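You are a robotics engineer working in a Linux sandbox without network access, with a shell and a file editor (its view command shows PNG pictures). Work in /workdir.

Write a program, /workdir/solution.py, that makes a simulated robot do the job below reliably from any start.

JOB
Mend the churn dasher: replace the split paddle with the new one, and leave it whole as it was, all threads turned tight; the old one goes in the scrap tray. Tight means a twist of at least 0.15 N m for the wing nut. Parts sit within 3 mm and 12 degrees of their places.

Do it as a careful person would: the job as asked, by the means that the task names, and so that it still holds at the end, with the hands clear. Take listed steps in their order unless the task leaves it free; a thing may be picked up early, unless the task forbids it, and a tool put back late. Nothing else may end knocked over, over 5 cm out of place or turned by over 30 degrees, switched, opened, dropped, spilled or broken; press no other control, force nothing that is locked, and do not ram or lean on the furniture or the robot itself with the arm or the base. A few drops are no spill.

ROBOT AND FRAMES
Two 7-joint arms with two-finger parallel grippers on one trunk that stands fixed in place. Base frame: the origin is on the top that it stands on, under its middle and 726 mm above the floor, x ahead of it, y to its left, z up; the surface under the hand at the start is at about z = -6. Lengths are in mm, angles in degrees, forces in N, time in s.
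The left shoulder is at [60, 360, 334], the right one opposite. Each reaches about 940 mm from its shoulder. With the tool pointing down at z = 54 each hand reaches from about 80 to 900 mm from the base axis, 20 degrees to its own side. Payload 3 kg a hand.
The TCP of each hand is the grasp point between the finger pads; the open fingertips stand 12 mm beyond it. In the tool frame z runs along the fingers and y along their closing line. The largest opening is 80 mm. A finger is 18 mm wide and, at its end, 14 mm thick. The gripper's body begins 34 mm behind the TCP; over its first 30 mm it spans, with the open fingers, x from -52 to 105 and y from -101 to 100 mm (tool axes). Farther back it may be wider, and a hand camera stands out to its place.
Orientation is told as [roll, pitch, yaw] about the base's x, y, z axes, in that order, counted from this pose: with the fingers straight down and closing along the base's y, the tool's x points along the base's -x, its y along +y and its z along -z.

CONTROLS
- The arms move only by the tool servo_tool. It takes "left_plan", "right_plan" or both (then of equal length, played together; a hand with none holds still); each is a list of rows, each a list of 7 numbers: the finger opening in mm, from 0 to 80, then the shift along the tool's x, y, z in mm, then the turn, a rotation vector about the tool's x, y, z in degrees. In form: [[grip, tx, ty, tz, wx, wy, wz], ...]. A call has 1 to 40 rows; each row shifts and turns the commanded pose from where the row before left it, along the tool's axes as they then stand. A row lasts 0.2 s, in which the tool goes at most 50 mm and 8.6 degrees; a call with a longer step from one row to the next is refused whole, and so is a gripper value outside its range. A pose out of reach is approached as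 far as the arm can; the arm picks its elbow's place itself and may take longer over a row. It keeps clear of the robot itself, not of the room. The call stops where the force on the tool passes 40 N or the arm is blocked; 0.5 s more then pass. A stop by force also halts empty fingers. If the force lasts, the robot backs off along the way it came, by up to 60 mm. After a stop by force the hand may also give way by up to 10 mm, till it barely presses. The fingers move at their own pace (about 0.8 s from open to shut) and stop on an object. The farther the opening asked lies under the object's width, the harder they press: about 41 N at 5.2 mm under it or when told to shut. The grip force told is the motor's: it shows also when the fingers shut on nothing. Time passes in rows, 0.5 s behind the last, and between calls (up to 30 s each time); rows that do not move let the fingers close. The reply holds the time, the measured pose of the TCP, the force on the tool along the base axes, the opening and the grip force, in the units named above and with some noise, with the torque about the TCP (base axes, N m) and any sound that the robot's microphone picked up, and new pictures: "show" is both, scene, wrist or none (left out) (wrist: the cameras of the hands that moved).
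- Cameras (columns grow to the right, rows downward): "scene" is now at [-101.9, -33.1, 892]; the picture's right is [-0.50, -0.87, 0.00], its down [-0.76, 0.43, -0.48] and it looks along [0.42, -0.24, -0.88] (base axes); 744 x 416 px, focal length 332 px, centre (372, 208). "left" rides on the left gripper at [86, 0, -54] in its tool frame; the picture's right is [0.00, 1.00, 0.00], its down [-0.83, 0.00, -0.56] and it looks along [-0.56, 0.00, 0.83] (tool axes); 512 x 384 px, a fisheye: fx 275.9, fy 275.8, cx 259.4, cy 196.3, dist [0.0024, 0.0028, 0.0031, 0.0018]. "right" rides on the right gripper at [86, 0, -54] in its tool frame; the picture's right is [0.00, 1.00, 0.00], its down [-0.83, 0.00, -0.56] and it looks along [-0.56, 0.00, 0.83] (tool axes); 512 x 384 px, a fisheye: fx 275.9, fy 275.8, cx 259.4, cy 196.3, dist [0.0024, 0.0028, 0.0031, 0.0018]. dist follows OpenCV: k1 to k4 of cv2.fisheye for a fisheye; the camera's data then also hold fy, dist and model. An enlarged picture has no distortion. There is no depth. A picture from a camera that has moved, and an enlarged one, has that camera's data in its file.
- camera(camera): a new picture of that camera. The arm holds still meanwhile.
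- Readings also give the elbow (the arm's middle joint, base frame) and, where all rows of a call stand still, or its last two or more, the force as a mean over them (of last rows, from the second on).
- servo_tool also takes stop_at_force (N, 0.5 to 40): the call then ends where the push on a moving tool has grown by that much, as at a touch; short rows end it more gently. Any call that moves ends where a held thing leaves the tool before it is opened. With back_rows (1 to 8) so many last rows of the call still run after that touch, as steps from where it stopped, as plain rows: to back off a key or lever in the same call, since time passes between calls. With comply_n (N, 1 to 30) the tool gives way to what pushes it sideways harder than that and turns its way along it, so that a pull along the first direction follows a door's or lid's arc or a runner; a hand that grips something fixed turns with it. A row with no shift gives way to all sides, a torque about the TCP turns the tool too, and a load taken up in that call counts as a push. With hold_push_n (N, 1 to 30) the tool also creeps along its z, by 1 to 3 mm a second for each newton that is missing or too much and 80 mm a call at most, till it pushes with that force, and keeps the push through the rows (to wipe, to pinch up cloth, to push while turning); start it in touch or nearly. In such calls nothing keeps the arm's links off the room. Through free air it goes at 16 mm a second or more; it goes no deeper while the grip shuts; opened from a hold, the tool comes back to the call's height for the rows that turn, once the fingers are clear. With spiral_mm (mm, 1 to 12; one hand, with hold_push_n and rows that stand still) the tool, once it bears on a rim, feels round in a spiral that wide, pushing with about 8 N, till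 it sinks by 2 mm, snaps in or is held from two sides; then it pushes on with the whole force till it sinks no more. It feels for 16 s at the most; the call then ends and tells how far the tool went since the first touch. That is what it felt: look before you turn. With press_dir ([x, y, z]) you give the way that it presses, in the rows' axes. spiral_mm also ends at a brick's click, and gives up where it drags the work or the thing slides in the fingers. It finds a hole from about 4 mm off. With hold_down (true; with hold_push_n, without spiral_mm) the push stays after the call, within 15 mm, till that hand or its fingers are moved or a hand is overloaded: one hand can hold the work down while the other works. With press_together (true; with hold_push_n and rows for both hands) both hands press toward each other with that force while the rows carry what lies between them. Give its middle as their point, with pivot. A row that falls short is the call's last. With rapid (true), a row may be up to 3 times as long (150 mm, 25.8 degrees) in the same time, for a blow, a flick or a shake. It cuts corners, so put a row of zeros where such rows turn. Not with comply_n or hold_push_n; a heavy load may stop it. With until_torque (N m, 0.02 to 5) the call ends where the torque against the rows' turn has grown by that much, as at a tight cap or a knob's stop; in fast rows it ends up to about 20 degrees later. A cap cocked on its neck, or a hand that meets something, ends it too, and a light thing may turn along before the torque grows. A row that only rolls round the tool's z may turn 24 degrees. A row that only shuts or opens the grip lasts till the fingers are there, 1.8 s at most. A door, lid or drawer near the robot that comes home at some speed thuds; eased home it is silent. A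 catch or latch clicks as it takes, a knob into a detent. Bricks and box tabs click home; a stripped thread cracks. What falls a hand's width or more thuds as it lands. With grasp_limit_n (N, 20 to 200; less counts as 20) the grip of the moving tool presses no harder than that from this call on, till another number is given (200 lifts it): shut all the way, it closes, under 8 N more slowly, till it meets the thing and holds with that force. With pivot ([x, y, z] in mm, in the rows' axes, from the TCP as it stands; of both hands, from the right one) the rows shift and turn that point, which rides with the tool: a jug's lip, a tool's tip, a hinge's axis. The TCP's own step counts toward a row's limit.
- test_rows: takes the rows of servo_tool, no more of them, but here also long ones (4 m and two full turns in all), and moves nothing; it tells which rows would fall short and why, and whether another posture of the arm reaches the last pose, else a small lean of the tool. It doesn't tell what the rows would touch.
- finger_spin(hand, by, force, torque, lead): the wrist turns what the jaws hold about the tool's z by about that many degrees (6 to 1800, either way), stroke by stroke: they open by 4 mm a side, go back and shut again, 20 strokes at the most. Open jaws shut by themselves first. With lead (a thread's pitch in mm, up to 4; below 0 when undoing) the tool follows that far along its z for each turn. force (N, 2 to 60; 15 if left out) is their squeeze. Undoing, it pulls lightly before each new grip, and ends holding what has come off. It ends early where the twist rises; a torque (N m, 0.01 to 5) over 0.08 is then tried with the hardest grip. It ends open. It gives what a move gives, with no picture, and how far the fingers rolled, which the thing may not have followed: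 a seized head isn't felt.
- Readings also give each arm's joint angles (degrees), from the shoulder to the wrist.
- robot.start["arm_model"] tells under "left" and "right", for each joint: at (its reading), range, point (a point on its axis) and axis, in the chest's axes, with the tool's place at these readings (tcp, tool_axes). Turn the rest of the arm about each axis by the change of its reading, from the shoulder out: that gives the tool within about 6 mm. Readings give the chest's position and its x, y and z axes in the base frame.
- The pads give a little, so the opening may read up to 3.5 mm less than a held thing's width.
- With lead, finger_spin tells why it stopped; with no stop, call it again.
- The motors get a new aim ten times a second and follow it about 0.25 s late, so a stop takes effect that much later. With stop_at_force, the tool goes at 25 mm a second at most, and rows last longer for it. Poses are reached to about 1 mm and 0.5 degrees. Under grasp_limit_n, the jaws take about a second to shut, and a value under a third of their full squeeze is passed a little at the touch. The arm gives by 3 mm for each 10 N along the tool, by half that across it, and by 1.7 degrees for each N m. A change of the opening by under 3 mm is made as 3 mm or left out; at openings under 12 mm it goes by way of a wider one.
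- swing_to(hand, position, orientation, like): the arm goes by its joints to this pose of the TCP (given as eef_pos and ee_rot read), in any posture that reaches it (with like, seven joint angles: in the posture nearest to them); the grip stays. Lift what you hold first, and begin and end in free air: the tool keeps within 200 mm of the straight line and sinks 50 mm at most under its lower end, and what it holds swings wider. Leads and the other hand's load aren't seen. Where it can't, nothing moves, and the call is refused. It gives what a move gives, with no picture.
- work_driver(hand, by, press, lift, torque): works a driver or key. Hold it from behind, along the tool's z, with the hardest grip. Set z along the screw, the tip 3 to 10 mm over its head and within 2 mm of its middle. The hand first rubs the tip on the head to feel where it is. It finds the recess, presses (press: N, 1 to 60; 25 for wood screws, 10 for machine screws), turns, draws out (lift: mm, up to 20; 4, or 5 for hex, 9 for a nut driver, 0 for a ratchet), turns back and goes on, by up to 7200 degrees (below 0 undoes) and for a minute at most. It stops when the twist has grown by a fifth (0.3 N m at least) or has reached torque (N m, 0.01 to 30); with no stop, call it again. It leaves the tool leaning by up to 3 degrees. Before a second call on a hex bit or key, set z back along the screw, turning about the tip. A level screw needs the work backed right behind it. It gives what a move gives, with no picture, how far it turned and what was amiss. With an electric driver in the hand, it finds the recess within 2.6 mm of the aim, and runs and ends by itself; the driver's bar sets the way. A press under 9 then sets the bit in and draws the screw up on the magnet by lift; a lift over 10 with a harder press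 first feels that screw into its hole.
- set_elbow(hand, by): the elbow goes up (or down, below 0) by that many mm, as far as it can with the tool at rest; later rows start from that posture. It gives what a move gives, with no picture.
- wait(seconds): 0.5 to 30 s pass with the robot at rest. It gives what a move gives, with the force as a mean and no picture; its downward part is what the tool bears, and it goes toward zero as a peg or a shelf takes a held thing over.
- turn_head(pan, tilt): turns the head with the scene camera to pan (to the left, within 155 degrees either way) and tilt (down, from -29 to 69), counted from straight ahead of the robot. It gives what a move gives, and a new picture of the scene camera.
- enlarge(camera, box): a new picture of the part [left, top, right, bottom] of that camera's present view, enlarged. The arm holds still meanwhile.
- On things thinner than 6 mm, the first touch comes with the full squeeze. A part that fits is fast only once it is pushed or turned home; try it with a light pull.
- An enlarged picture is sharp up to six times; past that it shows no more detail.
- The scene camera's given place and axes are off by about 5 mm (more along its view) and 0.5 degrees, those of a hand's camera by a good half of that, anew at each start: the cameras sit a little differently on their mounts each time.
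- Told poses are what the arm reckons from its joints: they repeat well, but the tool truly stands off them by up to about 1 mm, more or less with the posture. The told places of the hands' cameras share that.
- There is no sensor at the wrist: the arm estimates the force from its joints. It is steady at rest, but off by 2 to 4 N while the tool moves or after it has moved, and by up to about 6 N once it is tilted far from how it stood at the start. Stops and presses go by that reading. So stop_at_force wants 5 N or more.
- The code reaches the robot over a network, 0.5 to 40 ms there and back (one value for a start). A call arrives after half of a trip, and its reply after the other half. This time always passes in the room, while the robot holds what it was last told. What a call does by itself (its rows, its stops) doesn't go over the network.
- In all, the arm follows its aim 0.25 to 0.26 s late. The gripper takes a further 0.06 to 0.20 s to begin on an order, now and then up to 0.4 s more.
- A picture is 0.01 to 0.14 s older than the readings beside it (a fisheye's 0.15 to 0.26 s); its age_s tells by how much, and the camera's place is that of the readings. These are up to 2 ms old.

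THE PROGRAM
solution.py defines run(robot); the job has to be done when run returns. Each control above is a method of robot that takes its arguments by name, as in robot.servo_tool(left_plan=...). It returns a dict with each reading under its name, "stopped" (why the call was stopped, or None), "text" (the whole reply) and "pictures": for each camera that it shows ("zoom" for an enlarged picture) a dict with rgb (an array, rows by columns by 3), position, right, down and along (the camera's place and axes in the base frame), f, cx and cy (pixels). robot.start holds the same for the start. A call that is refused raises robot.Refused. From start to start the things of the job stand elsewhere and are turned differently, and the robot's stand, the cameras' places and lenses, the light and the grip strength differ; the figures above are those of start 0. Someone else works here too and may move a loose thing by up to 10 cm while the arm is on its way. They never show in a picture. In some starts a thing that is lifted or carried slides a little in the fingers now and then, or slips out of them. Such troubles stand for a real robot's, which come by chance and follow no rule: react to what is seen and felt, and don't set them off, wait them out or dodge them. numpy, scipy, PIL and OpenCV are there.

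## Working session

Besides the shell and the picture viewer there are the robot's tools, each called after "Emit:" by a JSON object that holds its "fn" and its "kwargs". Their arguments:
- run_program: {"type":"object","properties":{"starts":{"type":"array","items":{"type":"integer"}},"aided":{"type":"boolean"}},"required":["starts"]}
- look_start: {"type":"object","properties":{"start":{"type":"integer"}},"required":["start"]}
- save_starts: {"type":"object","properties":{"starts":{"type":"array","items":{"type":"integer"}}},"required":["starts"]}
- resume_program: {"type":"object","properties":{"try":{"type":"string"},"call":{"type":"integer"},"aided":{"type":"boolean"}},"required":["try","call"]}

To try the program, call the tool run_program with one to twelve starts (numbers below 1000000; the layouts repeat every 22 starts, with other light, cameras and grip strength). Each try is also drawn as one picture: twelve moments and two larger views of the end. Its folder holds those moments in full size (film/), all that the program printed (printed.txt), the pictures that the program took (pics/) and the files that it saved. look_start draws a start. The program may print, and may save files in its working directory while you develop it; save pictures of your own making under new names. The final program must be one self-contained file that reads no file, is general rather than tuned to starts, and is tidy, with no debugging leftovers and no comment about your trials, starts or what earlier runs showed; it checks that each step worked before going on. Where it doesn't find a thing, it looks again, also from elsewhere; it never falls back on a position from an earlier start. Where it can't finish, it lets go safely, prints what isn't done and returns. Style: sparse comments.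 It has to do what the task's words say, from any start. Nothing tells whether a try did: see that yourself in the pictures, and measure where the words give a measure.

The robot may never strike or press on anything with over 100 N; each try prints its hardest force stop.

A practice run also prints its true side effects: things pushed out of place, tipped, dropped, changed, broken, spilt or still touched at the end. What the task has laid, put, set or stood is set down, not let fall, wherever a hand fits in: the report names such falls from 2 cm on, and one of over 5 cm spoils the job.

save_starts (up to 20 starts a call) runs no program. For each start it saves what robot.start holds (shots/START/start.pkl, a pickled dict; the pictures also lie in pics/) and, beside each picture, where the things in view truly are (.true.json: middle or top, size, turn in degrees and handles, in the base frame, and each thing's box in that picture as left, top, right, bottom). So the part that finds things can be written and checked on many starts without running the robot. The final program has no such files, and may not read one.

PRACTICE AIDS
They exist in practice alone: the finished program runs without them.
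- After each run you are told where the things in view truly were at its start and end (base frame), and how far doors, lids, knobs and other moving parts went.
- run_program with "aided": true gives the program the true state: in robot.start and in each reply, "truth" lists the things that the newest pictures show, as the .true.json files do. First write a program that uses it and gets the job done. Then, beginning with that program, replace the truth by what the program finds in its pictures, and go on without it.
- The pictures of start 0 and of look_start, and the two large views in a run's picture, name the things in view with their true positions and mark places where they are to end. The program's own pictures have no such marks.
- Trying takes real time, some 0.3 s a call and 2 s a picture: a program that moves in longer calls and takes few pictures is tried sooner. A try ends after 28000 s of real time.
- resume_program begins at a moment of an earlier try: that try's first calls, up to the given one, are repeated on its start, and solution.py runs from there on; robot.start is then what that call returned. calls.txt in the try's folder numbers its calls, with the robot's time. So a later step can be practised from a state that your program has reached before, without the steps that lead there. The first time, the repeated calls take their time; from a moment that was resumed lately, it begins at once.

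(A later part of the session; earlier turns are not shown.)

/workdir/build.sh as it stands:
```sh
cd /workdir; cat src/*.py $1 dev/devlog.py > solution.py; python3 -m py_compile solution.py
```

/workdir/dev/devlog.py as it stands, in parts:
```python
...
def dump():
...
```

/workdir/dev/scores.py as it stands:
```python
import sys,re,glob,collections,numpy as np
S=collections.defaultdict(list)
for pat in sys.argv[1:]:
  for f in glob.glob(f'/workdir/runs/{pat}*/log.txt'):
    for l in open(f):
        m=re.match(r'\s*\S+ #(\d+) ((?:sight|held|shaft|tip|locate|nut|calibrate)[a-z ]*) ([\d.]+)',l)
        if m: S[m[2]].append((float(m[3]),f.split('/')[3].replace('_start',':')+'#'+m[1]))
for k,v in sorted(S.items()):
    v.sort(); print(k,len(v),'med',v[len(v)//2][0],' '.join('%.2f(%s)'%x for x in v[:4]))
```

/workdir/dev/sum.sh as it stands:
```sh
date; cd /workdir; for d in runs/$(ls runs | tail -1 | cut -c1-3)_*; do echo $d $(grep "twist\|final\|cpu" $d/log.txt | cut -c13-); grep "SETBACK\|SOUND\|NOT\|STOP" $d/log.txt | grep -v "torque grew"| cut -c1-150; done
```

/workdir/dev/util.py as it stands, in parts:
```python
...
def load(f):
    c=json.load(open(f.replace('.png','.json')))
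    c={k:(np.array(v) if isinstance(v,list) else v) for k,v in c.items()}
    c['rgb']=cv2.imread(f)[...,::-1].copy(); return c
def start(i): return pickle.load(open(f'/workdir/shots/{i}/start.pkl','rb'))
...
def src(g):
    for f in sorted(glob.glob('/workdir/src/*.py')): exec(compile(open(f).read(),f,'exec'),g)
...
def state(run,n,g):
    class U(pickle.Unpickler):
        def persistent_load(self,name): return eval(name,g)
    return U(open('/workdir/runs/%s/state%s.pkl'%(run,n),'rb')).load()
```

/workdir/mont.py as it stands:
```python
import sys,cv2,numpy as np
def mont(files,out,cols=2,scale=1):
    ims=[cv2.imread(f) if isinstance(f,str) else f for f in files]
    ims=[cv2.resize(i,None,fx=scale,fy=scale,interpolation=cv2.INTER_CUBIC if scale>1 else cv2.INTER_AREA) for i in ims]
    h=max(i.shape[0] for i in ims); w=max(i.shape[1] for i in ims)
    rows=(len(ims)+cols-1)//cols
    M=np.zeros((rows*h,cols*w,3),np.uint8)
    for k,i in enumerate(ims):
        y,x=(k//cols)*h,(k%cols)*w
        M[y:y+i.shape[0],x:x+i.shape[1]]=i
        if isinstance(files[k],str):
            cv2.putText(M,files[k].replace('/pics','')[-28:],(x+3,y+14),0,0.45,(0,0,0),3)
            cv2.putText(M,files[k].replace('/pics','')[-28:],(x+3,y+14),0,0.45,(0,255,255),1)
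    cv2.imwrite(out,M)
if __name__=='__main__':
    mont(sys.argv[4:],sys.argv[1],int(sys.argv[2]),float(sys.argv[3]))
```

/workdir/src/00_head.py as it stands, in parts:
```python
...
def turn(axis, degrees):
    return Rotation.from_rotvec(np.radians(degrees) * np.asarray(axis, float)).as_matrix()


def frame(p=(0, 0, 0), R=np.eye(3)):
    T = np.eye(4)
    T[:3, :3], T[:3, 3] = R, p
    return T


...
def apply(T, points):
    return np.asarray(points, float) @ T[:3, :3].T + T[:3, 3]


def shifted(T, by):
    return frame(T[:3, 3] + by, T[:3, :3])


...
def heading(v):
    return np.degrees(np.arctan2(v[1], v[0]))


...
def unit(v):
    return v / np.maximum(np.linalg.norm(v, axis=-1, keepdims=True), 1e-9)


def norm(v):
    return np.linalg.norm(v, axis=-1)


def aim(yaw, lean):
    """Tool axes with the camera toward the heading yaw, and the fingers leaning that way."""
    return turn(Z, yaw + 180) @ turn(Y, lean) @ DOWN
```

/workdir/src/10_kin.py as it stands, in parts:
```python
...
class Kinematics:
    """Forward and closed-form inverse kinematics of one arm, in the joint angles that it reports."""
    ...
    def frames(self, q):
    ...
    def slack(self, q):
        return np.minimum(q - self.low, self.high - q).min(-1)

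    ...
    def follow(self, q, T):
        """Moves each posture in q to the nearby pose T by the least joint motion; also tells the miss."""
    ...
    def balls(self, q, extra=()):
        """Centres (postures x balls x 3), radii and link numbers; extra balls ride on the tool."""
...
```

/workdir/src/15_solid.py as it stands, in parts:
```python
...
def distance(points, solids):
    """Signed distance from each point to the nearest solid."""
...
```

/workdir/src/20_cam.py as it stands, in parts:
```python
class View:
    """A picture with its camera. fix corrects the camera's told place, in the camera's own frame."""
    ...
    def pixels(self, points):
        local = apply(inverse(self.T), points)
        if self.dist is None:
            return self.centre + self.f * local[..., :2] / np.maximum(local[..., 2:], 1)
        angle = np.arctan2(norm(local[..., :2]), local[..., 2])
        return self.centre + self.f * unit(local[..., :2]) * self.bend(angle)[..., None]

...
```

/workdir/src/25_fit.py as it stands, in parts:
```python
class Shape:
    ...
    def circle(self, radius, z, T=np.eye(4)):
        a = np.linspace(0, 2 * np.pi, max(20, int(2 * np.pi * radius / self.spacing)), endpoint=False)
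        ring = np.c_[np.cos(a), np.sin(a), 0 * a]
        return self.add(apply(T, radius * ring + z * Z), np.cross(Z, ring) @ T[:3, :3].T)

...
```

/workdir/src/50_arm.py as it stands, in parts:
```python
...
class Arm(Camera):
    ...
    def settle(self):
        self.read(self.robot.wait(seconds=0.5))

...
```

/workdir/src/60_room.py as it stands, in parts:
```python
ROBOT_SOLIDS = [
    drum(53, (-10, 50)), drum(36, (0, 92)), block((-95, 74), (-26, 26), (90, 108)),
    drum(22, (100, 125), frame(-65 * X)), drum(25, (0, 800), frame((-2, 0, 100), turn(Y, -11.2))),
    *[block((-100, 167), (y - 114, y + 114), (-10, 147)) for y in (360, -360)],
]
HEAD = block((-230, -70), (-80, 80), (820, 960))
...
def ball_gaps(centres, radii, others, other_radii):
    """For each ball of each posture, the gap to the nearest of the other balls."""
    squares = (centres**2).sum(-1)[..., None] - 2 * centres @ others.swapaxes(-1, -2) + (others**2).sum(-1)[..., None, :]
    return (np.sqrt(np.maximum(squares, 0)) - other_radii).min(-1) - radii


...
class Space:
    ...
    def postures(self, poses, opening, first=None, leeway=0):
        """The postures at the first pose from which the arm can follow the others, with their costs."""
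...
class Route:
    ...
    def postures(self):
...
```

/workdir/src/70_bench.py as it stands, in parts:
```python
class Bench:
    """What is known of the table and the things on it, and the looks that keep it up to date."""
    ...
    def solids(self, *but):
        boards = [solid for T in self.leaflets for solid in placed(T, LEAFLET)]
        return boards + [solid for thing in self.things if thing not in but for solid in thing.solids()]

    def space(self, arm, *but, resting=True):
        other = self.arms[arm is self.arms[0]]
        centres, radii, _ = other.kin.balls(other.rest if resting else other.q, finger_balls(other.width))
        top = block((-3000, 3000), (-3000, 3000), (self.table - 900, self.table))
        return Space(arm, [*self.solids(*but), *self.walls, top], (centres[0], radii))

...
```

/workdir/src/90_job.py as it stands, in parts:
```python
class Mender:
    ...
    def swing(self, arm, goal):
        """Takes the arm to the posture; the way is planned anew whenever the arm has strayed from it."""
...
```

Emit:
{"fn": "run_program", "kwargs": {"starts": [6,12,13,15,17,20,114,120,110,112], "aided": true}}

```text
start 6: the program ran to its end; ended at 679 s after 463 calls; force stops 0; side effects: none; picture: runs/048_start6/film.png
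truly, at the start (base frame, mm): paddle middle [203.0, -280.0, 12.0], turned -110.0 degrees; paddle middle [97.0, -97.0, 142.0], turned 45.0 degrees; brass collar middle [97.0, -97.0, 164.0], turned -45.0 degrees; wing nut middle [97.0, -97.0, 178.0], turned -45.0 degrees; split paddle middle [97.0, -97.0, 92.0], turned -45.0 degrees; dash scrap top [442.0, -383.0, -2.0], turned -28.0 degrees; leaflet middle [429.0, -21.0, 127.0], turned -31.0 degrees
truly, at the end (base frame, mm): paddle middle [97.0, -97.0, 92.0], turned 133.0 degrees; spacer middle [98.0, -96.0, 117.0], turned -50.0 degrees; paddle middle [97.0, -97.0, 142.0], turned 41.0 degrees; brass collar middle [97.0, -98.0, 164.0], turned -55.0 degrees; wing nut middle [97.0, -97.0, 178.0], turned 86.0 degrees; split paddle middle [442.0, -383.0, 16.0], turned 152.0 degrees; dash scrap top [442.0, -383.0, -2.0], turned -28.0 degrees
The dasher is mended and the split paddle is in the scrap tray.

start 12: the program ran to its end; ended at 655 s after 427 calls; force stops 0; side effects: none; picture: runs/048_start12/film.png
truly, at the start (base frame, mm): paddle middle [336.0, 155.0, 17.0], turned 98.0 degrees; spacer middle [225.0, 198.0, 122.0], turned -96.0 degrees; paddle middle [225.0, 198.0, 147.0], turned -6.0 degrees; brass collar middle [225.0, 198.0, 169.0], turned -96.0 degrees; wing nut middle [225.0, 198.0, 183.0], turned -96.0 degrees; split paddle middle [225.0, 198.0, 97.0], turned -96.0 degrees; dash scrap top [172.0, -199.0, 3.0], turned -82.0 degrees; scrap tray middle [172.0, -199.0, 17.0], turned -82.0 degrees
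truly, at the end (base frame, mm): paddle middle [225.0, 198.0, 97.0], turned 82.0 degrees; spacer middle [226.0, 199.0, 122.0], turned -99.0 degrees; paddle middle [225.0, 198.0, 147.0], turned -7.0 degrees; brass collar middle [225.0, 198.0, 169.0], turned -113.0 degrees; wing nut middle [225.0, 198.0, 183.0], turned 142.0 degrees; split paddle middle [172.0, -198.0, 21.0], turned 63.0 degrees; dash scrap top [173.0, -198.0, 3.0], turned -82.0 degrees
The dasher is mended and the split paddle is in the scrap tray.

start 13: the program ran to its end; ended at 662 s after 458 calls; force stops 0; side effects: none; picture: runs/048_start13/film.png
truly, at the start (base frame, mm): paddle middle [165.0, -151.0, 11.0], turned -105.0 degrees; paddle middle [217.0, 105.0, 141.0], turned -4.0 degrees; wing nut middle [217.0, 105.0, 177.0], turned -94.0 degrees; split paddle middle [217.0, 105.0, 91.0], turned -94.0 degrees; dash scrap top [307.0, -303.0, -3.0], turned -62.0 degrees; leaflet middle [576.0, -124.0, 126.0], turned -80.0 degrees
truly, at the end (base frame, mm): paddle middle [217.0, 105.0, 91.0], turned -95.0 degrees; spacer middle [217.0, 105.0, 116.0], turned -67.0 degrees; paddle middle [217.0, 105.0, 141.0], turned 175.0 degrees; brass collar middle [218.0, 104.0, 163.0], turned -112.0 degrees; wing nut middle [217.0, 105.0, 177.0], turned -42.0 degrees; split paddle middle [307.0, -301.0, 15.0], turned -98.0 degrees; dash scrap top [307.0, -302.0, -3.0], turned -61.0 degrees
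Trying again: the upper paddle is not where it was.
The dasher is mended and the split paddle is in the scrap tray.

start 15: the program ran to its end; ended at 670 s after 460 calls; force stops 0; side effects: none; picture: runs/048_start15/film.png
truly, at the start (base frame, mm): paddle middle [271.0, -135.0, 17.0], turned 110.0 degrees; paddle middle [123.0, -79.0, 147.0], turned 52.0 degrees; brass collar middle [123.0, -79.0, 169.0], turned -38.0 degrees; wing nut middle [123.0, -79.0, 183.0], turned -38.0 degrees; split paddle middle [123.0, -79.0, 97.0], turned -38.0 degrees; dash scrap top [514.0, -271.0, 3.0], turned -38.0 degrees; leaflet middle [566.0, -16.0, 132.0], turned -50.0 degrees; scrap tray middle [514.0, -271.0, 17.0], turned -38.0 degrees
truly, at the end (base frame, mm): paddle middle [123.0, -79.0, 97.0], turned 139.0 degrees; spacer middle [123.0, -79.0, 122.0], turned -47.0 degrees; paddle middle [123.0, -79.0, 147.0], turned 48.0 degrees; brass collar middle [123.0, -79.0, 169.0], turned -33.0 degrees; wing nut middle [123.0, -79.0, 183.0], turned 91.0 degrees; split paddle middle [515.0, -271.0, 21.0], turned 144.0 degrees; dash scrap top [514.0, -271.0, 3.0], turned -38.0 degrees
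Trying again: the brass collar is not where it was.
The dasher is mended and the split paddle is in the scrap tray.

start 17: the program ran to its end; ended at 835 s after 555 calls; force stops 0; side effects: none; picture: runs/048_start17/film.png
truly, at the start (base frame, mm): paddle middle [285.0, -162.0, 18.0], turned 124.0 degrees; spacer middle [124.0, -99.0, 123.0], turned -39.0 degrees; paddle middle [124.0, -99.0, 148.0], turned 51.0 degrees; brass collar middle [124.0, -99.0, 170.0], turned -39.0 degrees; wing nut middle [124.0, -99.0, 184.0], turned -39.0 degrees; split paddle middle [124.0, -99.0, 98.0], turned -39.0 degrees; dash scrap top [547.0, -372.0, 4.0], turned -53.0 degrees; leaflet middle [552.0, 10.0, 133.0], turned -39.0 degrees
truly, at the end (base frame, mm): paddle middle [124.0, -99.0, 98.0], turned 140.0 degrees; spacer middle [125.0, -99.0, 123.0], turned -11.0 degrees; paddle middle [124.0, -99.0, 148.0], turned 52.0 degrees; brass collar middle [125.0, -99.0, 170.0], turned -10.0 degrees; wing nut middle [124.0, -99.0, 184.0], turned -43.0 degrees; split paddle middle [548.0, -373.0, 22.0], turned 127.0 degrees; dash scrap top [547.0, -372.0, 4.0], turned -53.0 degrees
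Trying again: the fingers missed the brass collar.
The dasher is mended and the split paddle is in the scrap tray.

start 20: the program ran to its end; ended at 640 s after 435 calls; force stops 0; side effects: none; picture: runs/048_start20/film.png
truly, at the start (base frame, mm): paddle middle [218.0, -118.0, 14.0], turned -70.0 degrees; spacer middle [258.0, 163.0, 119.0], turned -94.0 degrees; paddle middle [258.0, 163.0, 144.0], turned -4.0 degrees; brass collar middle [258.0, 163.0, 166.0], turned -94.0 degrees; wing nut middle [258.0, 163.0, 180.0], turned -94.0 degrees; split paddle middle [258.0, 163.0, 94.0], turned -94.0 degrees; dash scrap top [354.0, -335.0, 0.0], turned -63.0 degrees; leaflet middle [556.0, 38.0, 129.0], turned -81.0 degrees
truly, at the end (base frame, mm): paddle middle [258.0, 163.0, 94.0], turned -95.0 degrees; spacer middle [259.0, 163.0, 119.0], turned -103.0 degrees; paddle middle [258.0, 163.0, 144.0], turned -4.0 degrees; brass collar middle [259.0, 164.0, 166.0], turned -89.0 degrees; wing nut middle [258.0, 163.0, 180.0], turned 37.0 degrees; split paddle middle [354.0, -336.0, 18.0], turned -63.0 degrees; dash scrap top [354.0, -335.0, 0.0], turned -63.0 degrees
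The dasher is mended and the split paddle is in the scrap tray.

start 114: the program ran to its end; ended at 647 s after 441 calls; force stops 0; side effects: none; picture: runs/048_start114/film.png
truly, at the start (base frame, mm): paddle middle [431.0, 257.0, 18.0], turned 119.0 degrees; spacer middle [424.0, 407.0, 122.0], turned -128.0 degrees; paddle middle [424.0, 407.0, 147.0], turned -38.0 degrees; brass collar middle [424.0, 407.0, 169.0], turned -128.0 degrees; wing nut middle [424.0, 407.0, 183.0], turned -128.0 degrees; split paddle middle [424.0, 407.0, 97.0], turned -128.0 degrees; dash scrap top [306.0, 147.0, 4.0], turned -100.0 degrees; leaflet middle [580.0, 82.0, 132.0], turned -114.0 degrees
truly, at the end (base frame, mm): paddle middle [423.0, 407.0, 98.0], turned -130.0 degrees; spacer middle [423.0, 407.0, 123.0], turned -125.0 degrees; paddle middle [423.0, 407.0, 147.0], turned -40.0 degrees; brass collar middle [424.0, 407.0, 169.0], turned -127.0 degrees; wing nut middle [424.0, 407.0, 183.0], turned -43.0 degrees; split paddle middle [302.0, 130.0, 22.0], turned 79.0 degrees; dash scrap top [306.0, 147.0, 4.0], turned -100.0 degrees
The dasher is mended and the split paddle is in the scrap tray.

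start 120: the program ran to its end; ended at 720 s after 469 calls; force stops 0; side effects: none; picture: runs/048_start120/film.png
truly, at the start (base frame, mm): paddle middle [447.0, 255.0, 11.0], turned 113.0 degrees; spacer middle [388.0, 403.0, 116.0], turned -133.0 degrees; paddle middle [388.0, 403.0, 141.0], turned -43.0 degrees; brass collar middle [388.0, 403.0, 163.0], turned -133.0 degrees; wing nut middle [388.0, 403.0, 177.0], turned -133.0 degrees; split paddle middle [388.0, 403.0, 91.0], turned -133.0 degrees; dash scrap top [208.0, 182.0, -3.0], turned -112.0 degrees; leaflet middle [523.0, -9.0, 126.0], turned -122.0 degrees
truly, at the end (base frame, mm): paddle middle [389.0, 403.0, 91.0], turned 47.0 degrees; spacer middle [389.0, 403.0, 116.0], turned -63.0 degrees; paddle middle [388.0, 403.0, 141.0], turned -39.0 degrees; brass collar middle [388.0, 403.0, 163.0], turned 77.0 degrees; wing nut middle [388.0, 403.0, 177.0], turned 147.0 degrees; split paddle middle [209.0, 182.0, 15.0], turned -113.0 degrees; dash scrap top [208.0, 182.0, -3.0], turned -112.0 degrees
Trying again: the brass collar slipped out of the fingers.
Trying again: the spacer is not where it was.
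The dasher is mended and the split paddle is in the scrap tray.

start 110: the program ran to its end; ended at 727 s after 474 calls; force stops 0; side effects: none; picture: runs/048_start110/film.png
truly, at the start (base frame, mm): paddle middle [309.0, -260.0, 8.0], turned -102.0 degrees; spacer middle [147.0, -93.0, 113.0], turned -40.0 degrees; paddle middle [147.0, -93.0, 138.0], turned 50.0 degrees; wing nut middle [147.0, -93.0, 174.0], turned -40.0 degrees; split paddle middle [147.0, -93.0, 88.0], turned -40.0 degrees; dash scrap top [531.0, -424.0, -6.0], turned -14.0 degrees; leaflet middle [522.0, -99.0, 123.0], turned -34.0 degrees; scrap tray middle [531.0, -424.0, 8.0], turned -14.0 degrees
truly, at the end (base frame, mm): paddle middle [146.0, -93.0, 88.0], turned -41.0 degrees; paddle middle [147.0, -93.0, 138.0], turned 54.0 degrees; brass collar middle [147.0, -93.0, 160.0], turned -11.0 degrees; wing nut middle [147.0, -93.0, 174.0], turned -166.0 degrees; split paddle middle [532.0, -425.0, 12.0], turned 167.0 degrees; dash scrap top [531.0, -424.0, -6.0], turned -14.0 degrees
Trying again: the left arm has no room to go on from here.
Trying again: the brass collar slipped out of the fingers.
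The dasher is mended and the split paddle is in the scrap tray.

start 112: the program ran to its end; ended at 775 s after 513 calls; force stops 0; side effects: none; picture: runs/048_start112/film.png
truly, at the start (base frame, mm): paddle middle [246.0, -361.0, 9.0], turned 55.0 degrees; paddle middle [110.0, -88.0, 139.0], turned 51.0 degrees; brass collar middle [110.0, -88.0, 161.0], turned -39.0 degrees; wing nut middle [110.0, -88.0, 175.0], turned -39.0 degrees; split paddle middle [110.0, -88.0, 89.0], turned -39.0 degrees; dash scrap top [452.0, -523.0, -5.0], turned -14.0 degrees; leaflet middle [536.0, -160.0, 124.0], turned -40.0 degrees; scrap tray middle [452.0, -523.0, 9.0], turned -14.0 degrees
truly, at the end (base frame, mm): paddle middle [110.0, -88.0, 89.0], turned -40.0 degrees; spacer middle [110.0, -89.0, 114.0], turned -74.0 degrees; paddle middle [110.0, -88.0, 139.0], turned 50.0 degrees; brass collar middle [110.0, -89.0, 161.0], turned -109.0 degrees; wing nut middle [110.0, -88.0, 175.0], turned 113.0 degrees; split paddle middle [451.0, -524.0, 13.0], turned -15.0 degrees; dash scrap top [452.0, -523.0, -5.0], turned -14.0 degrees
Trying again: the brass collar is not where it was.
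The dasher is mended and the split paddle is in the scrap tray.
```

```bash
cd /workdir && sh dev/sum.sh; python3 dev/t33.py 048; python3 dev/scores.py 048
```

```text
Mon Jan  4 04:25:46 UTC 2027
runs/048_start110 twist 0.64 0.72 final rise 0.49 cpu 65.13
 194.2 #102 SETBACK the left arm has no room to go on from here
 247.9 #140 STOP servo_tool stopped in row 1 (right hand): the held thing left the tool; the commanded pose is now the measured one
 250.1 #142 SETBACK the brass collar slipped out of the fingers
runs/048_start112 twist 0.39 0.34 final rise 0.38 cpu 54.07
 553.5 #359 SETBACK the brass collar is not where it was
runs/048_start114 twist 0.37 0.4 final rise 0.67 cpu 46.67
runs/048_start12 twist 0.73 0.57 final rise 0.94 cpu 40.21
runs/048_start120 twist 0.74 0.69 final rise -2.11 cpu 55.78
 209.9 #125 STOP swing_to stopped (left hand): the held thing left the tool; the commanded pose is now the measured one
 209.9 #125 SOUND heard: thud
 209.9 #125 SETBACK the brass collar slipped out of the fingers
 403.8 #256 SETBACK the spacer is not where it was
runs/048_start13 twist 0.34 0.37 final rise -0.04 cpu 60.06
 401.3 #269 SETBACK the upper paddle is not where it was
runs/048_start15 twist 0.53 0.63 final rise -1.14 cpu 51.85
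 441.4 #302 SETBACK the brass collar is not where it was
runs/048_start17 twist 0.68 0.71 final rise -1.79 cpu 69.4
 451.4 #300 STOP servo_tool stopped in row 3 (left hand): the arm was blocked (forearm on something outside); the commanded pose is now the measured o
 454.6 #301 SETBACK the fingers missed the brass collar
runs/048_start20 twist 0.5 0.33 final rise 1.89 cpu 49.82
runs/048_start6 twist 0.58 0.65 final rise 0.09 cpu 44.33
calibrate left 8 med 0.89 0.85(048:120#27) 0.87(048:6#17) 0.88(048:110#14) 0.88(048:13#281)
calibrate right 9 med 0.86 0.84(048:112#138) 0.85(048:15#312) 0.86(048:110#121) 0.86(048:12#14)
held brass collar 23 med 0.82 0.70(048:110#139) 0.73(048:112#390) 0.74(048:12#121) 0.76(048:110#348)
held new paddle 10 med 0.89 0.84(048:12#220) 0.85(048:13#223) 0.86(048:112#273) 0.88(048:17#219)
held spacer 20 med 0.75 0.65(048:114#257) 0.68(048:112#180) 0.68(048:13#252) 0.69(048:20#255)
held split paddle 11 med 0.86 0.68(048:112#241) 0.75(048:13#196) 0.77(048:110#223) 0.77(048:114#202)
held upper paddle 20 med 0.86 0.77(048:110#317) 0.81(048:112#337) 0.81(048:15#144) 0.81(048:15#281)
held wing nut 22 med 0.7 0.53(048:13#96) 0.60(048:12#340) 0.62(048:110#105) 0.63(048:110#391)
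locate 20 med 0.73 0.68(048:13#19) 0.68(048:13#21) 0.71(048:112#19) 0.71(048:112#21)
nut 40 med 0.73 0.62(048:112#510) 0.62(048:13#456) 0.64(048:13#25) 0.66(048:120#464)
shaft 170 med 0.58 0.31(048:13#221) 0.33(048:15#457) 0.36(048:112#510) 0.36(048:20#433)
sight brass collar 56 med 0.75 0.01(048:112#358) 0.04(048:15#301) 0.49(048:12#128) 0.52(048:12#295)
sight new paddle 30 med 0.94 0.78(048:13#234) 0.83(048:6#227) 0.84(048:12#231) 0.85(048:20#233)
sight scrap tray 10 med 0.82 0.69(048:112#239) 0.77(048:12#193) 0.77(048:120#209) 0.79(048:110#221)
sight spacer 41 med 0.7 0.01(048:120#255) 0.55(048:120#295) 0.56(048:110#296) 0.56(048:114#268)
sight split paddle 13 med 0.91 0.71(048:112#228) 0.75(048:112#225) 0.77(048:112#214) 0.83(048:112#248)
sight upper paddle 41 med 0.94 0.13(048:13#268) 0.84(048:112#349) 0.86(048:110#329) 0.87(048:13#319)
sight wing nut 33 med 0.65 0.57(048:13#103) 0.58(048:12#328) 0.59(048:114#112) 0.60(048:120#367)
tip 170 med 0.74 0.00(048:110#23) 0.00(048:110#406) 0.00(048:110#471) 0.00(048:112#24)Traceback (most recent call last):
  File "/workdir/dev/t33.py", line 12, in <module>
    print(d[5:-8],'undo',[w(b[k][0]-a[k][0]) for k in('upper','brass')],'do',e and [w(e[k][0]-c[k][0]) for k in('lower','spacer','upper','brass') if k in e and k in c],'nutz',nuts[0],nuts[-2:],'strokes',n0,n1,'nut yaw',e and w(e['wing'][0]-a['wing'][0]),[l.split()[-1] for l in L if ' twist' in l][::10])
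                            ~^^^
KeyError: 'brass'
```

View /workdir/runs/048_start6/film.png

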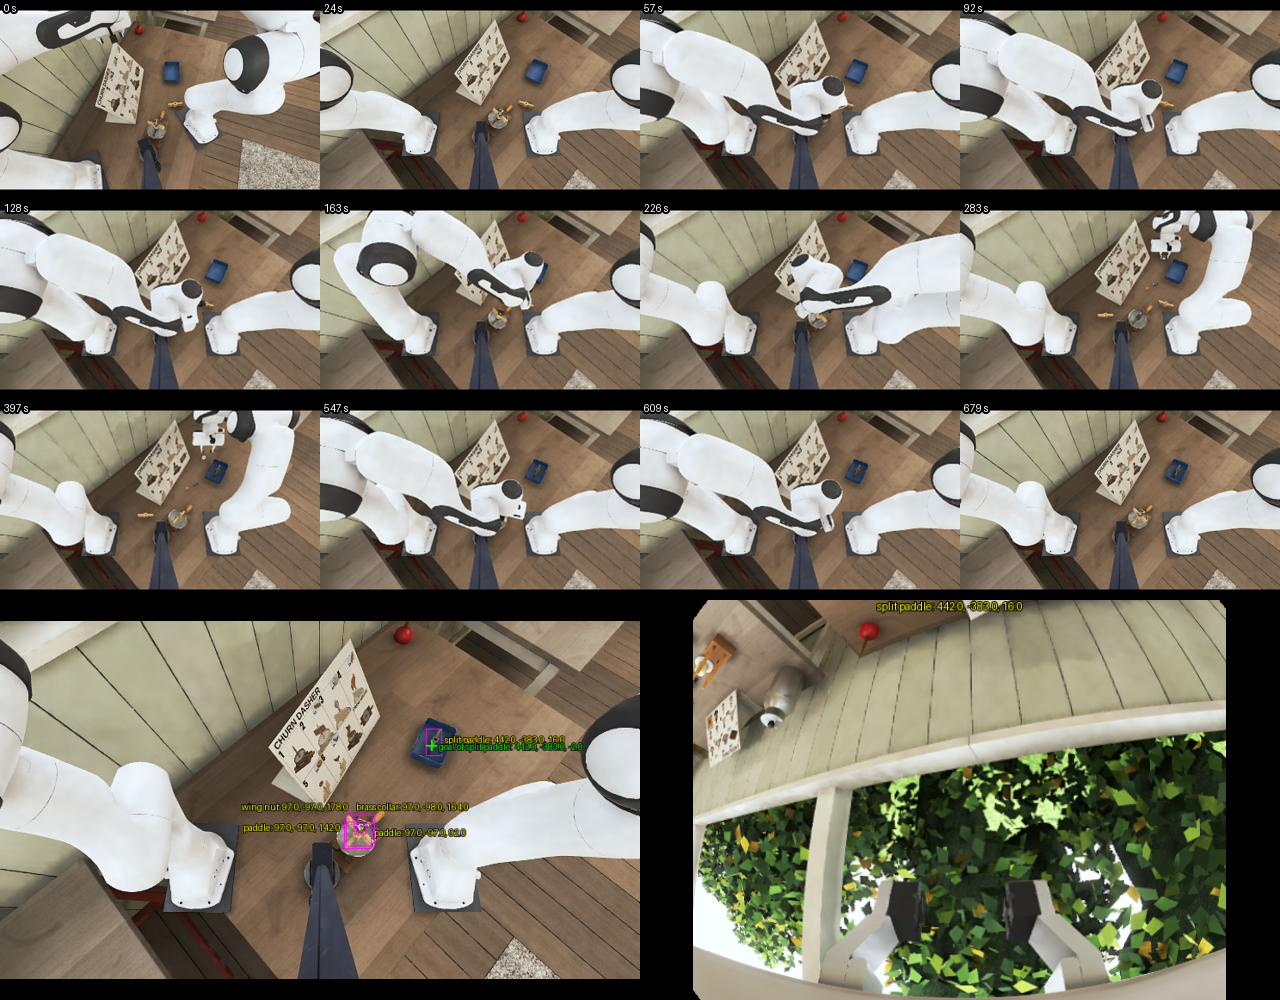

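```bash
cd /workdir && awk '$1+0>=425 && $1+0<=500' runs/048_start17/log.txt | grep -v truth | cut -c1-200; awk '$1+0>=180 && $1+0<=205' runs/048_start110/log.txt | grep -v truth | cut -c1-200; ls runs/048_start17/*.pkl runs/048_start110/*.pkl; cd dev; cat > t45.py <<'E'
from util import *
src(globals())
m=state(sys.argv[1],sys.argv[2],globals()); b=m.bench; arm=m.arm
print('leaf',[(T[:3,3].round(),round(heading(T[:3,0]))) for T in b.leaflets])
sp=b.space(arm)
for q in [arm.goal,arm.q]:
    c,r,l=arm.kin.balls(np.array(q,float))
    print(np.round(q),arm.kin.frames(np.array(q,float))[-1][0,:3,3].round())
    for name,g in (('robot',distance(c,[*ROBOT_SOLIDS,HEAD])[0]-r),('other',ball_gaps(c,r,*sp.other_balls)[0]),('leaflet',distance(c,b.solids(*b.things))[0]-r),('things',distance(c,[s for t in b.things for s in t.solids()])[0]-r),('table',c[0,:,2]-r-b.table)):
        print('  ',name,[int(g[l==k].min()) for k in range(1,7)])
E
python3 t45.py 048_start17 301; python3 t45.py 048_start110 102
```

```text
 425.3 #282 entered 6.83 [-0.58 -0.61 46.07] [ 1.2 -0.8 -1.2]
 429.5 #284 lowered True [-0.28 -0.61 -1.33] [ 0.5  0.3 -0.6]
 436.4 #289 sight upper paddle 0.89 [-0.12 -0.4  -1.45] 3.88
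 436.4 #289 plan brass collar 6.35 left [-0.01 -0.01 14.98] -0.67 [131.86  89.76   1.5 ]
 442.8 #290 swing left [107.14  -4.11 -36.44 146.73  12.47  52.07 -14.99] 1.54 2.02 [105.6  -4.  -34.9 146.7  12.8  52.1 -15. ]
 444.2 #291 swing left [109.58  18.43 -43.11 146.66  31.43  71.14  -1.  ] 4.28 10.31 [105.3  17.2 -39.2 146.9  30.   70.3   0.6]
 446.1 #294 sight brass collar 0.74 [-0.06  0.02  0.15] 0.0
 448.1 #297 sight brass collar 0.74 [ 0.02  0.07 -0.18] 0.0
 451.4 #300 STOP servo_tool stopped in row 3 (left hand): the arm was blocked (forearm on something outside); the commanded pose is now the measured one
 451.4 #300 gripped 38.0 [ 1.47 -1.32  5.41]
 454.6 #301 SETBACK the fingers missed the brass collar
 454.6 #301 plan brass collar 7.56 left [-0.01 -0.01 14.98] -0.67 [ 320.86 -315.24    1.5 ]
 461.2 #302 swing left [ 95.55  12.56 -30.59 147.71  25.38  69.94   4.57] 3.55 5.1 [ 92.   12.1 -27.2 147.9  24.7  69.6   5.1]
 462.5 #303 swing left [ 74.    13.21  -9.37 147.61  22.18  66.57   7.  ] 2.4 3.14 [ 71.6  13.2  -7.  147.5  21.4  66.4   7.6]
 464.2 #306 sight brass collar 0.8 [-0.1   0.04 -0.08] 0.0
 466.2 #309 sight brass collar 0.74 [-0.02 -0.27  0.18] 0.0
 471.1 #313 gripped 23.0 [-0.01  0.61  0.21]
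 475.9 #315 swing left [ 70.2   -6.42  -7.35 147.9   17.17  84.01  15.16] 2.4 3.14 [ 67.8  -6.3  -5.1 147.8  17.4  84.2  14.8]
 477.9 #316 swing left [ 66.36  28.58  -7.63 103.49  34.28  84.14  33.08] 0.53 1.41 [ 65.9  28.7  -7.1 103.2  34.   84.4  33.3]
 479.8 #317 swing left [62.52 63.58 -7.92 59.07 51.39 84.26 51.  ] 3.72 8.63 [60.4 63.3 -4.2 59.5 48.4 83.  51.8]
 480.8 #319 near/far 0.84 0.84
 480.8 #319 held brass collar 0.84 [ 0.1   0.41 -0.2 ] [-0.  0.  0.]
 486.8 #322 lowered True [ 0.16 -0.65 -1.69] [ 2.8 -0.5 -1.5]
 492.2 #326 sight brass collar 0.84 [ 0.09 -0.22  0.04] 0.0
 492.2 #326 plan brass collar 4.07 left [ 0.05 -0.01 14.95] -1.0 [ 347.88 -315.23    1.54]
 497.4 #327 swing left [ 77.01  49.41 -10.46  81.79  10.4   49.75  75.  ] 0.76 2.39 [76.4 49.3 -9.7 81.9  9.9 49.7 75.4]
 499.2 #330 sight brass collar 0.81 [ 0.45  0.04 -0.31] 0.0
 180.0 #96 swing left [  5.35 -54.39  79.94 154.73  65.27  64.4  -49.37] 31.89 193.6 [ 25.4 -22.5  59.1 158.6  34.7  39.8 -28.7]
 181.5 #97 swing left [  6.84 -50.99  79.53 159.45  65.26  58.27 -52.85] 3.69 21.83 [  7.9 -47.3  78.4 159.7  62.6  55.3 -51.3]
 181.5 #98 REFUSED swing_to it found no way there; nothing moved
 193.2 #100 swing left [-11.72 -79.48  99.96 160.3   95.81  76.75 -77.  ] 40.68 230.92 [-20.9 -38.8 102.2 160.8  78.4  38.7 -75.3]
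 194.2 #102 near/far 0.71 0.7
 194.2 #102 held wing nut 0.71 [-0.27  0.34 -0.46] [ 0.01 -0.26  7.29]
 194.2 #102 SETBACK the left arm has no room to go on from here
 194.2 #102 plan wing nut 5.64 left [ 0.17 -0.45 14.56] -1.0 [267.07  96.82  -9.58]
 196.5 #103 swing left [-35.05 -30.96 104.18 160.53  71.79  31.53 -45.  ] 1.33 7.37 [-35.7 -29.7 104.7 160.7  70.8  30.2 -44.5]
 197.6 #105 near/far 0.62 0.63
 197.6 #105 held wing nut 0.62 [-0.1   0.15  0.12] [ 0.02  0.14 -1.23]
 203.6 #108 lowered True [ 0.53 -0.02 -0.46] [-2.   0.   0.3]
runs/048_start110/fits.pkl
runs/048_start110/state102.pkl
runs/048_start110/state142.pkl
runs/048_start17/fits.pkl
runs/048_start17/state301.pkl
leaf [(array([546.,  10.,  -0.]), -38), (array([-659.,  971.,   -0.]), -38)]
[110.  18. -43. 147.  31.  71.  -1.] [132.  90.  85.]
   robot [125, 188, 121, 140, 147, 15]
   other [503, 399, 309, 298, 252, 257]
   leaflet [251, 391, 341, 98, 123, 80]
   things [343, 466, 358, 138, 66, 12]
   table [270, 477, 492, 232, 159, 77]
[104.  17. -38. 147.  30.  70.   0.] [133.  90.  85.]
   robot [125, 202, 132, 151, 148, 16]
   other [508, 407, 317, 303, 257, 258]
   leaflet [253, 385, 333, 94, 122, 80]
   things [347, 469, 363, 142, 68, 14]
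   table [270, 479, 495, 230, 160, 77]
leaf [(array([500., -94.,  -9.]), -33), (array([-599.,  992.,   -9.]), -40)]
[-12. -79. 100. 160.  96.  77. -77.] [213.  70.  74.]
   robot [124, 171, 73, 40, 100, 47]
   other [513, 454, 334, 308, 274, 310]
   leaflet [361, 493, 434, 155, 64, 16]
   things [427, 468, 341, 170, 119, 78]
   table [281, 322, 274, 234, 224, 114]
[-21. -39. 102. 161.  78.  39. -75.] [214.  70.  74.]
   robot [124, 130, 36, 39, 103, 48]
   other [512, 421, 333, 307, 278, 311]
   leaflet [363, 463, 393, 154, 63, 16]
   things [427, 498, 379, 171, 120, 79]
   table [281, 451, 455, 233, 223, 113]
```

```bash
cd /workdir/dev; cat >> t45.py <<'E'
if len(sys.argv)>3:
    q=arm.kin.follow(arm.q,shifted(arm.T,-float(sys.argv[3])*Z))[0][0]
    c,r,l=arm.kin.balls(q); print(q.round(),arm.T.round(2))
    for t in b.things:
        g=distance(c,t.solids())[0]-r; k=g.argmin(); print(t.name,g[k].round(),l[k],c[0,k].round(),r[k])
    for name,g in (('robot',distance(c,[*ROBOT_SOLIDS,HEAD])[0]-r),('leaflet',distance(c,b.solids(*b.things))[0]-r)):
        k=g[l>0].argmin()+(l==0).sum(); print(name,g[k].round(),l[k],c[0,k].round(),r[k])
E
python3 t45.py 048_start17 301 64 | tail -14; ls ../runs/048_start17/film; awk '$1+0>=446 && $1+0<=466' ../runs/048_start17/log.txt | grep truth | cut -c1-400
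```

```text
[101.  30. -33. 143.  39.  66.  -8.] [[ -0.52   0.63  -0.58 133.1 ]
 [  0.43   0.78   0.46  89.6 ]
 [  0.74  -0.01  -0.67  84.9 ]
 [  0.     0.     0.     1.  ]]
dasher 11.0 6 [128.  -6.  73.] 26.0
scrap tray 342.0 5 [273. -22. 184.] 52.0
split paddle 373.0 5 [273. -22. 184.] 52.0
new paddle 42.0 6 [138. -32.  94.] 14.0
spacer 47.0 6 [138. -32.  94.] 14.0
upper paddle 20.0 6 [165. -19. 106.] 30.0
brass collar 35.0 6 [155.  57.  55.] 21.0
wing nut 16.0 6 [187.  46.  38.] 23.0
robot 29.0 6 [110.   1.  56.] 21.0
leaflet 55.0 6 [246.  83. 105.] 30.0
00_0s.png
01_24s.png
02_65s.png
03_102s.png
04_145s.png
05_206s.png
06_260s.png
07_360s.png
08_500s.png
09_626s.png
10_734s.png
11_835s.png
 446.1 #294    truth paddle [124.0, -99.0, 98.0] 141.0; spacer [125.0, -99.0, 123.0] -9.0; paddle [125.0, -99.0, 148.0] 55.0; brass c [132.0, 90.0, 4.0] -39.0; wing nu [213.0, 9.0, 10.0] 99.0; split p [548.0, -373.0, 22.0] 127.0; dash sc None -53.0;
 448.1 #297    truth paddle [124.0, -99.0, 98.0] 141.0; spacer [125.0, -99.0, 123.0] -9.0; paddle [125.0, -99.0, 148.0] 55.0; brass c [132.0, 90.0, 4.0] -39.0; wing nu [213.0, 9.0, 10.0] 99.0; split p [548.0, -373.0, 22.0] 127.0; dash sc None -53.0;
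 464.2 #306    truth paddle [124.0, -99.0, 98.0] 141.0; spacer [125.0, -99.0, 123.0] -10.0; paddle [124.0, -99.0, 148.0] 52.0; brass c [132.0, 90.0, 4.0] -39.0; wing nu [213.0, 9.0, 10.0] 99.0; split p [548.0, -373.0, 22.0] 127.0; dash sc None -53.0;
```

```bash
cd /workdir && sed -n 297,302p runs/048_start17/calls.txt; cat > dev/e26.py <<'E'


def run(robot):
    print(robot.start["text"])
    v = View(robot.camera(camera="scene")["pictures"]["scene"])
    u = v.pixels(np.array([[160., -30, 130]]))[0]
    robot.enlarge(camera="scene", box=[int(u[0]-70), int(u[1]-70), int(u[0]+70), int(u[1]+70)])
E
sh build.sh dev/e26.py
```

```text
297 448.1 s enlarge
298 448.9 s servo_tool
299 450.4 s servo_tool
300 451.4 s servo_tool
301 454.6 s servo_tool
302 461.2 s swing_to
```

Emit:
{"fn": "resume_program", "kwargs": {"try": "048_start17", "call": 300, "aided": true}}

```text
start 17: the program ran to its end; ended at 451 s after 2 calls; force stops 0; side effects: dash paddle high is still touched; picture: runs/049_start17/film.png
truly, at the start (base frame, mm): paddle middle [285.0, -162.0, 18.0], turned 124.0 degrees; spacer middle [124.0, -99.0, 123.0], turned -39.0 degrees; paddle middle [124.0, -99.0, 148.0], turned 51.0 degrees; brass collar middle [124.0, -99.0, 170.0], turned -39.0 degrees; wing nut middle [124.0, -99.0, 184.0], turned -39.0 degrees; split paddle middle [124.0, -99.0, 98.0], turned -39.0 degrees; dash scrap top [547.0, -372.0, 4.0], turned -53.0 degrees; leaflet middle [552.0, 10.0, 133.0], turned -39.0 degrees
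truly, at the end (base frame, mm): paddle middle [124.0, -99.0, 98.0], turned 141.0 degrees; spacer middle [125.0, -99.0, 123.0], turned -10.0 degrees; paddle middle [124.0, -99.0, 148.0], turned 52.0 degrees; brass collar middle [132.0, 90.0, 4.0], turned -39.0 degrees; split paddle middle [548.0, -373.0, 22.0], turned 127.0 degrees; dash scrap top [547.0, -372.0, 4.0], turned -53.0 degrees; leaflet middle [552.0, 10.0, 133.0], turned -39.0 degrees
t: 451.4
left_eef_pos: [134.1, 88.6, 20.1]
left_ee_rot: [-0.5, 47.7, -39.2]
left_force: [1.9, 0.0, -0.5]
left_moment: [0.11, 0.14, 0.09]
left_grip_width: 38.0
left_grasp_force: 0.0
left_joint angles: [101.5, 30.2, -32.8, 143.1, 39.5, 65.7, -7.9]
left_elbow: [59.9, 135.9, 571.9]
right_eef_pos: [371.8, -221.4, 903.1]
right_ee_rot: [0.1, -35.0, 23.8]
right_force: [0.3, 0.3, 0.5]
right_moment: [0.01, 0.23, -0.04]
right_grip_width: 80.0
right_grasp_force: 0.0
right_joint angles: [22.3, -15.0, 0.9, 50.0, 0.7, 110.0, -0.2]
right_elbow: [57.1, -360.0, 661.0]
left joints allow a turn about the tool's z of: [280.0, -130.0]
the left forearm leant on something, up to 44 N
chest position: [0.0, 0.1, 334.0]
chest axes: [[1.0, 0.0, 0.0], [0.0, 1.0, 0.0], [0.0, 0.0, 1.0]]
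head pan, tilt: [0.0, 68.8]
hardest press of base, trunk or arm so far: 43 N
stops so far: 1
stopped in row 3 (left hand): the arm was blocked (forearm on something outside); the commanded pose is now the measured one
```

```bash
cd /workdir && ls runs/049*/pics | tail -8
```

```text
344_scene.json
344_scene.png
345_zoom.json
345_zoom.png
```

View /workdir/runs/049_start17/pics/345_zoom.png

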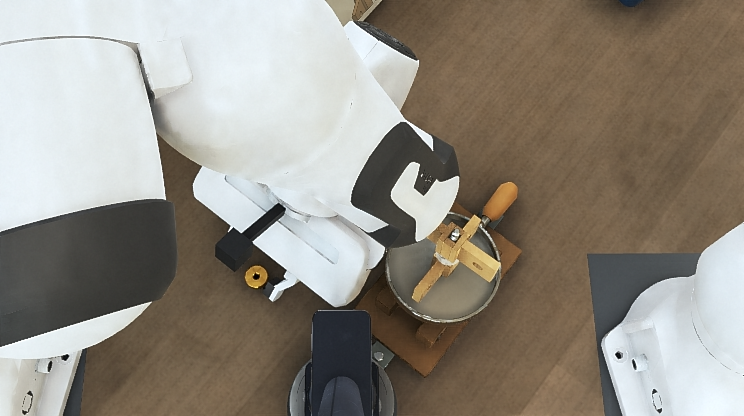

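```bash
cd /workdir && grep -l "blocked" runs/*/log.txt; grep -h "blocked" runs/0[34]*/log.txt | cut -c1-150
```

```text
runs/031_start7/log.txt
runs/041_start6/log.txt
runs/048_start17/log.txt
 324.3 #196 STOP servo_tool stopped in row 7 (right hand): the arm was blocked (arm near the robot's body); the commanded pose is now the measured one
 599.5 #271 STOP servo_tool stopped in row 1 (left hand): the arm was blocked (forearm on something outside); the commanded pose is now the measured o
 606.1 #273 STOP servo_tool stopped in row 1 (left hand): the arm was blocked (forearm on something outside); the commanded pose is now the measured o
 641.5 #287 STOP servo_tool stopped in row 2 (left hand): the arm was blocked (forearm on something outside); the commanded pose is now the measured o
 650.3 #291 STOP servo_tool stopped in row 1 (left hand): the arm was blocked; the commanded pose is now the measured one
 675.2 #299 STOP servo_tool stopped in row 29 (left hand): the arm was blocked (forearm on something outside); the commanded pose is now the measured 
 451.4 #300 STOP servo_tool stopped in row 3 (left hand): the arm was blocked (forearm on something outside); the commanded pose is now the measured o
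```

```bash
cd /workdir && cat > dev/e27.py <<'E'


def run(robot):
    import pickle
    b = Bench(robot)
    for arm in b.arms:
        for q in ((arm.q + arm.rest) / 2, arm.rest):
            arm.swing(q, b.space(arm, resting=False))
    arm = b.arms[0]
    v = View(robot.turn_head(pan=0., tilt=35)["pictures"]["scene"])
    out = []
    p = np.array([420., 60, 520])
    d = unit(p - v.eye)
    lean = -np.degrees(np.arcsin(-d[2]))
    for roll in (0, 45, 90, 135, 180, -45, -90):
        R = aim(heading(d), lean) @ turn(Z, roll)
        T = frame(p + 140 * R[:, 2], R)
        Q = arm.kin.postures(T)
        if not len(Q):
            continue
        q = Q[(np.abs(Q - arm.q)[:, :6].max(1) - 3 * np.minimum(arm.kin.slack(Q), 15)).argmin()]
        try:
            arm.swing((q + arm.q) / 2, b.space(arm)); arm.swing(q, b.space(arm))
        except Setback as e:
            print(e); continue
        arm.settle()
        u = v.pixels(p[None])[0]
        pic = robot.enlarge(camera="scene", box=[int(u[0]-110), int(u[1]-110), int(u[0]+110), int(u[1]+110)])["pictures"]["zoom"]
        out.append((arm.q, arm.T, pic)); print(roll, R[:, 2] @ d)
    pickle.dump(out, open("wrist.pkl", "wb"))
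E
sh build.sh dev/e27.py
```

```text
(no output)
```

Emit:
{"fn": "run_program", "kwargs": {"starts": [12], "aided": true}}

```text
start 12: the program ran to its end; ended at 46 s after 33 calls; force stops 0; side effects: none; picture: runs/050_start12/film.png
truly, at the start (base frame, mm): paddle middle [336.0, 155.0, 17.0], turned 98.0 degrees; spacer middle [225.0, 198.0, 122.0], turned -96.0 degrees; paddle middle [225.0, 198.0, 147.0], turned -6.0 degrees; brass collar middle [225.0, 198.0, 169.0], turned -96.0 degrees; wing nut middle [225.0, 198.0, 183.0], turned -96.0 degrees; split paddle middle [225.0, 198.0, 97.0], turned -96.0 degrees; dash scrap top [172.0, -199.0, 3.0], turned -82.0 degrees; scrap tray middle [172.0, -199.0, 17.0], turned -82.0 degrees
truly, at the end (base frame, mm): paddle middle [336.0, 155.0, 17.0], turned 98.0 degrees; spacer middle [225.0, 198.0, 122.0], turned -96.0 degrees; paddle middle [225.0, 198.0, 147.0], turned -6.0 degrees; brass collar middle [225.0, 198.0, 169.0], turned -96.0 degrees; wing nut middle [225.0, 198.0, 183.0], turned -96.0 degrees; split paddle middle [225.0, 198.0, 97.0], turned -96.0 degrees; dash scrap top [172.0, -199.0, 3.0], turned -82.0 degrees; leaflet middle [614.0, 39.0, 132.0], turned -99.0 degrees
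0 -8.781543666547073e-17
45 -8.781543666547073e-17
90 -8.781543666547073e-17
135 -8.781543666547073e-17
180 -8.781543666547073e-17
-45 -8.781543666547073e-17
-90 -8.781543666547073e-17
```

```bash
cd /workdir/dev && cat > t46.py <<'E'
from util import *
src(globals())
kin=Kinematics(start(0),'left')
ims=[]
for q,T,pic in pickle.load(open(glob.glob('../runs/050*/wrist.pkl')[0],'rb')):
    v=View(pic); im=np.uint8(v.rgb[...,::-1]).copy(); mask=np.zeros(im.shape[:2],np.uint8)
    c,r,l=kin.balls(q)
    for cc,rr,ll in zip(c[0],r,l):
        if ll>=4:
            u=v.pixels(cc[None])[0]; cv2.circle(mask,tuple(int(x) for x in u),int(rr*v.f[0]/norm(cc-v.eye)),255,-1)
    cv2.drawContours(im,cv2.findContours(mask,cv2.RETR_LIST,cv2.CHAIN_APPROX_NONE)[0],-1,(0,0,255),1)
    for z in (-100,-150,-200):
        for ax,col in ((X,(255,0,0)),(Y,(0,200,0))):
            for s in (-100,-50,50,100):
                u=v.pixels(apply(T,s*ax+z*Z)[None])[0]; cv2.circle(im,tuple(int(x) for x in u),3 if s>0 else 2,col,-1)
    ims.append(im[:,122:622])
while len(ims)%3: ims.append(ims[0]*0)
cv2.imwrite('../v/a.png',np.vstack([np.hstack(ims[i:i+3]) for i in range(0,len(ims),3)]))
E
python3 t46.py
```

```text
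(no output)
```

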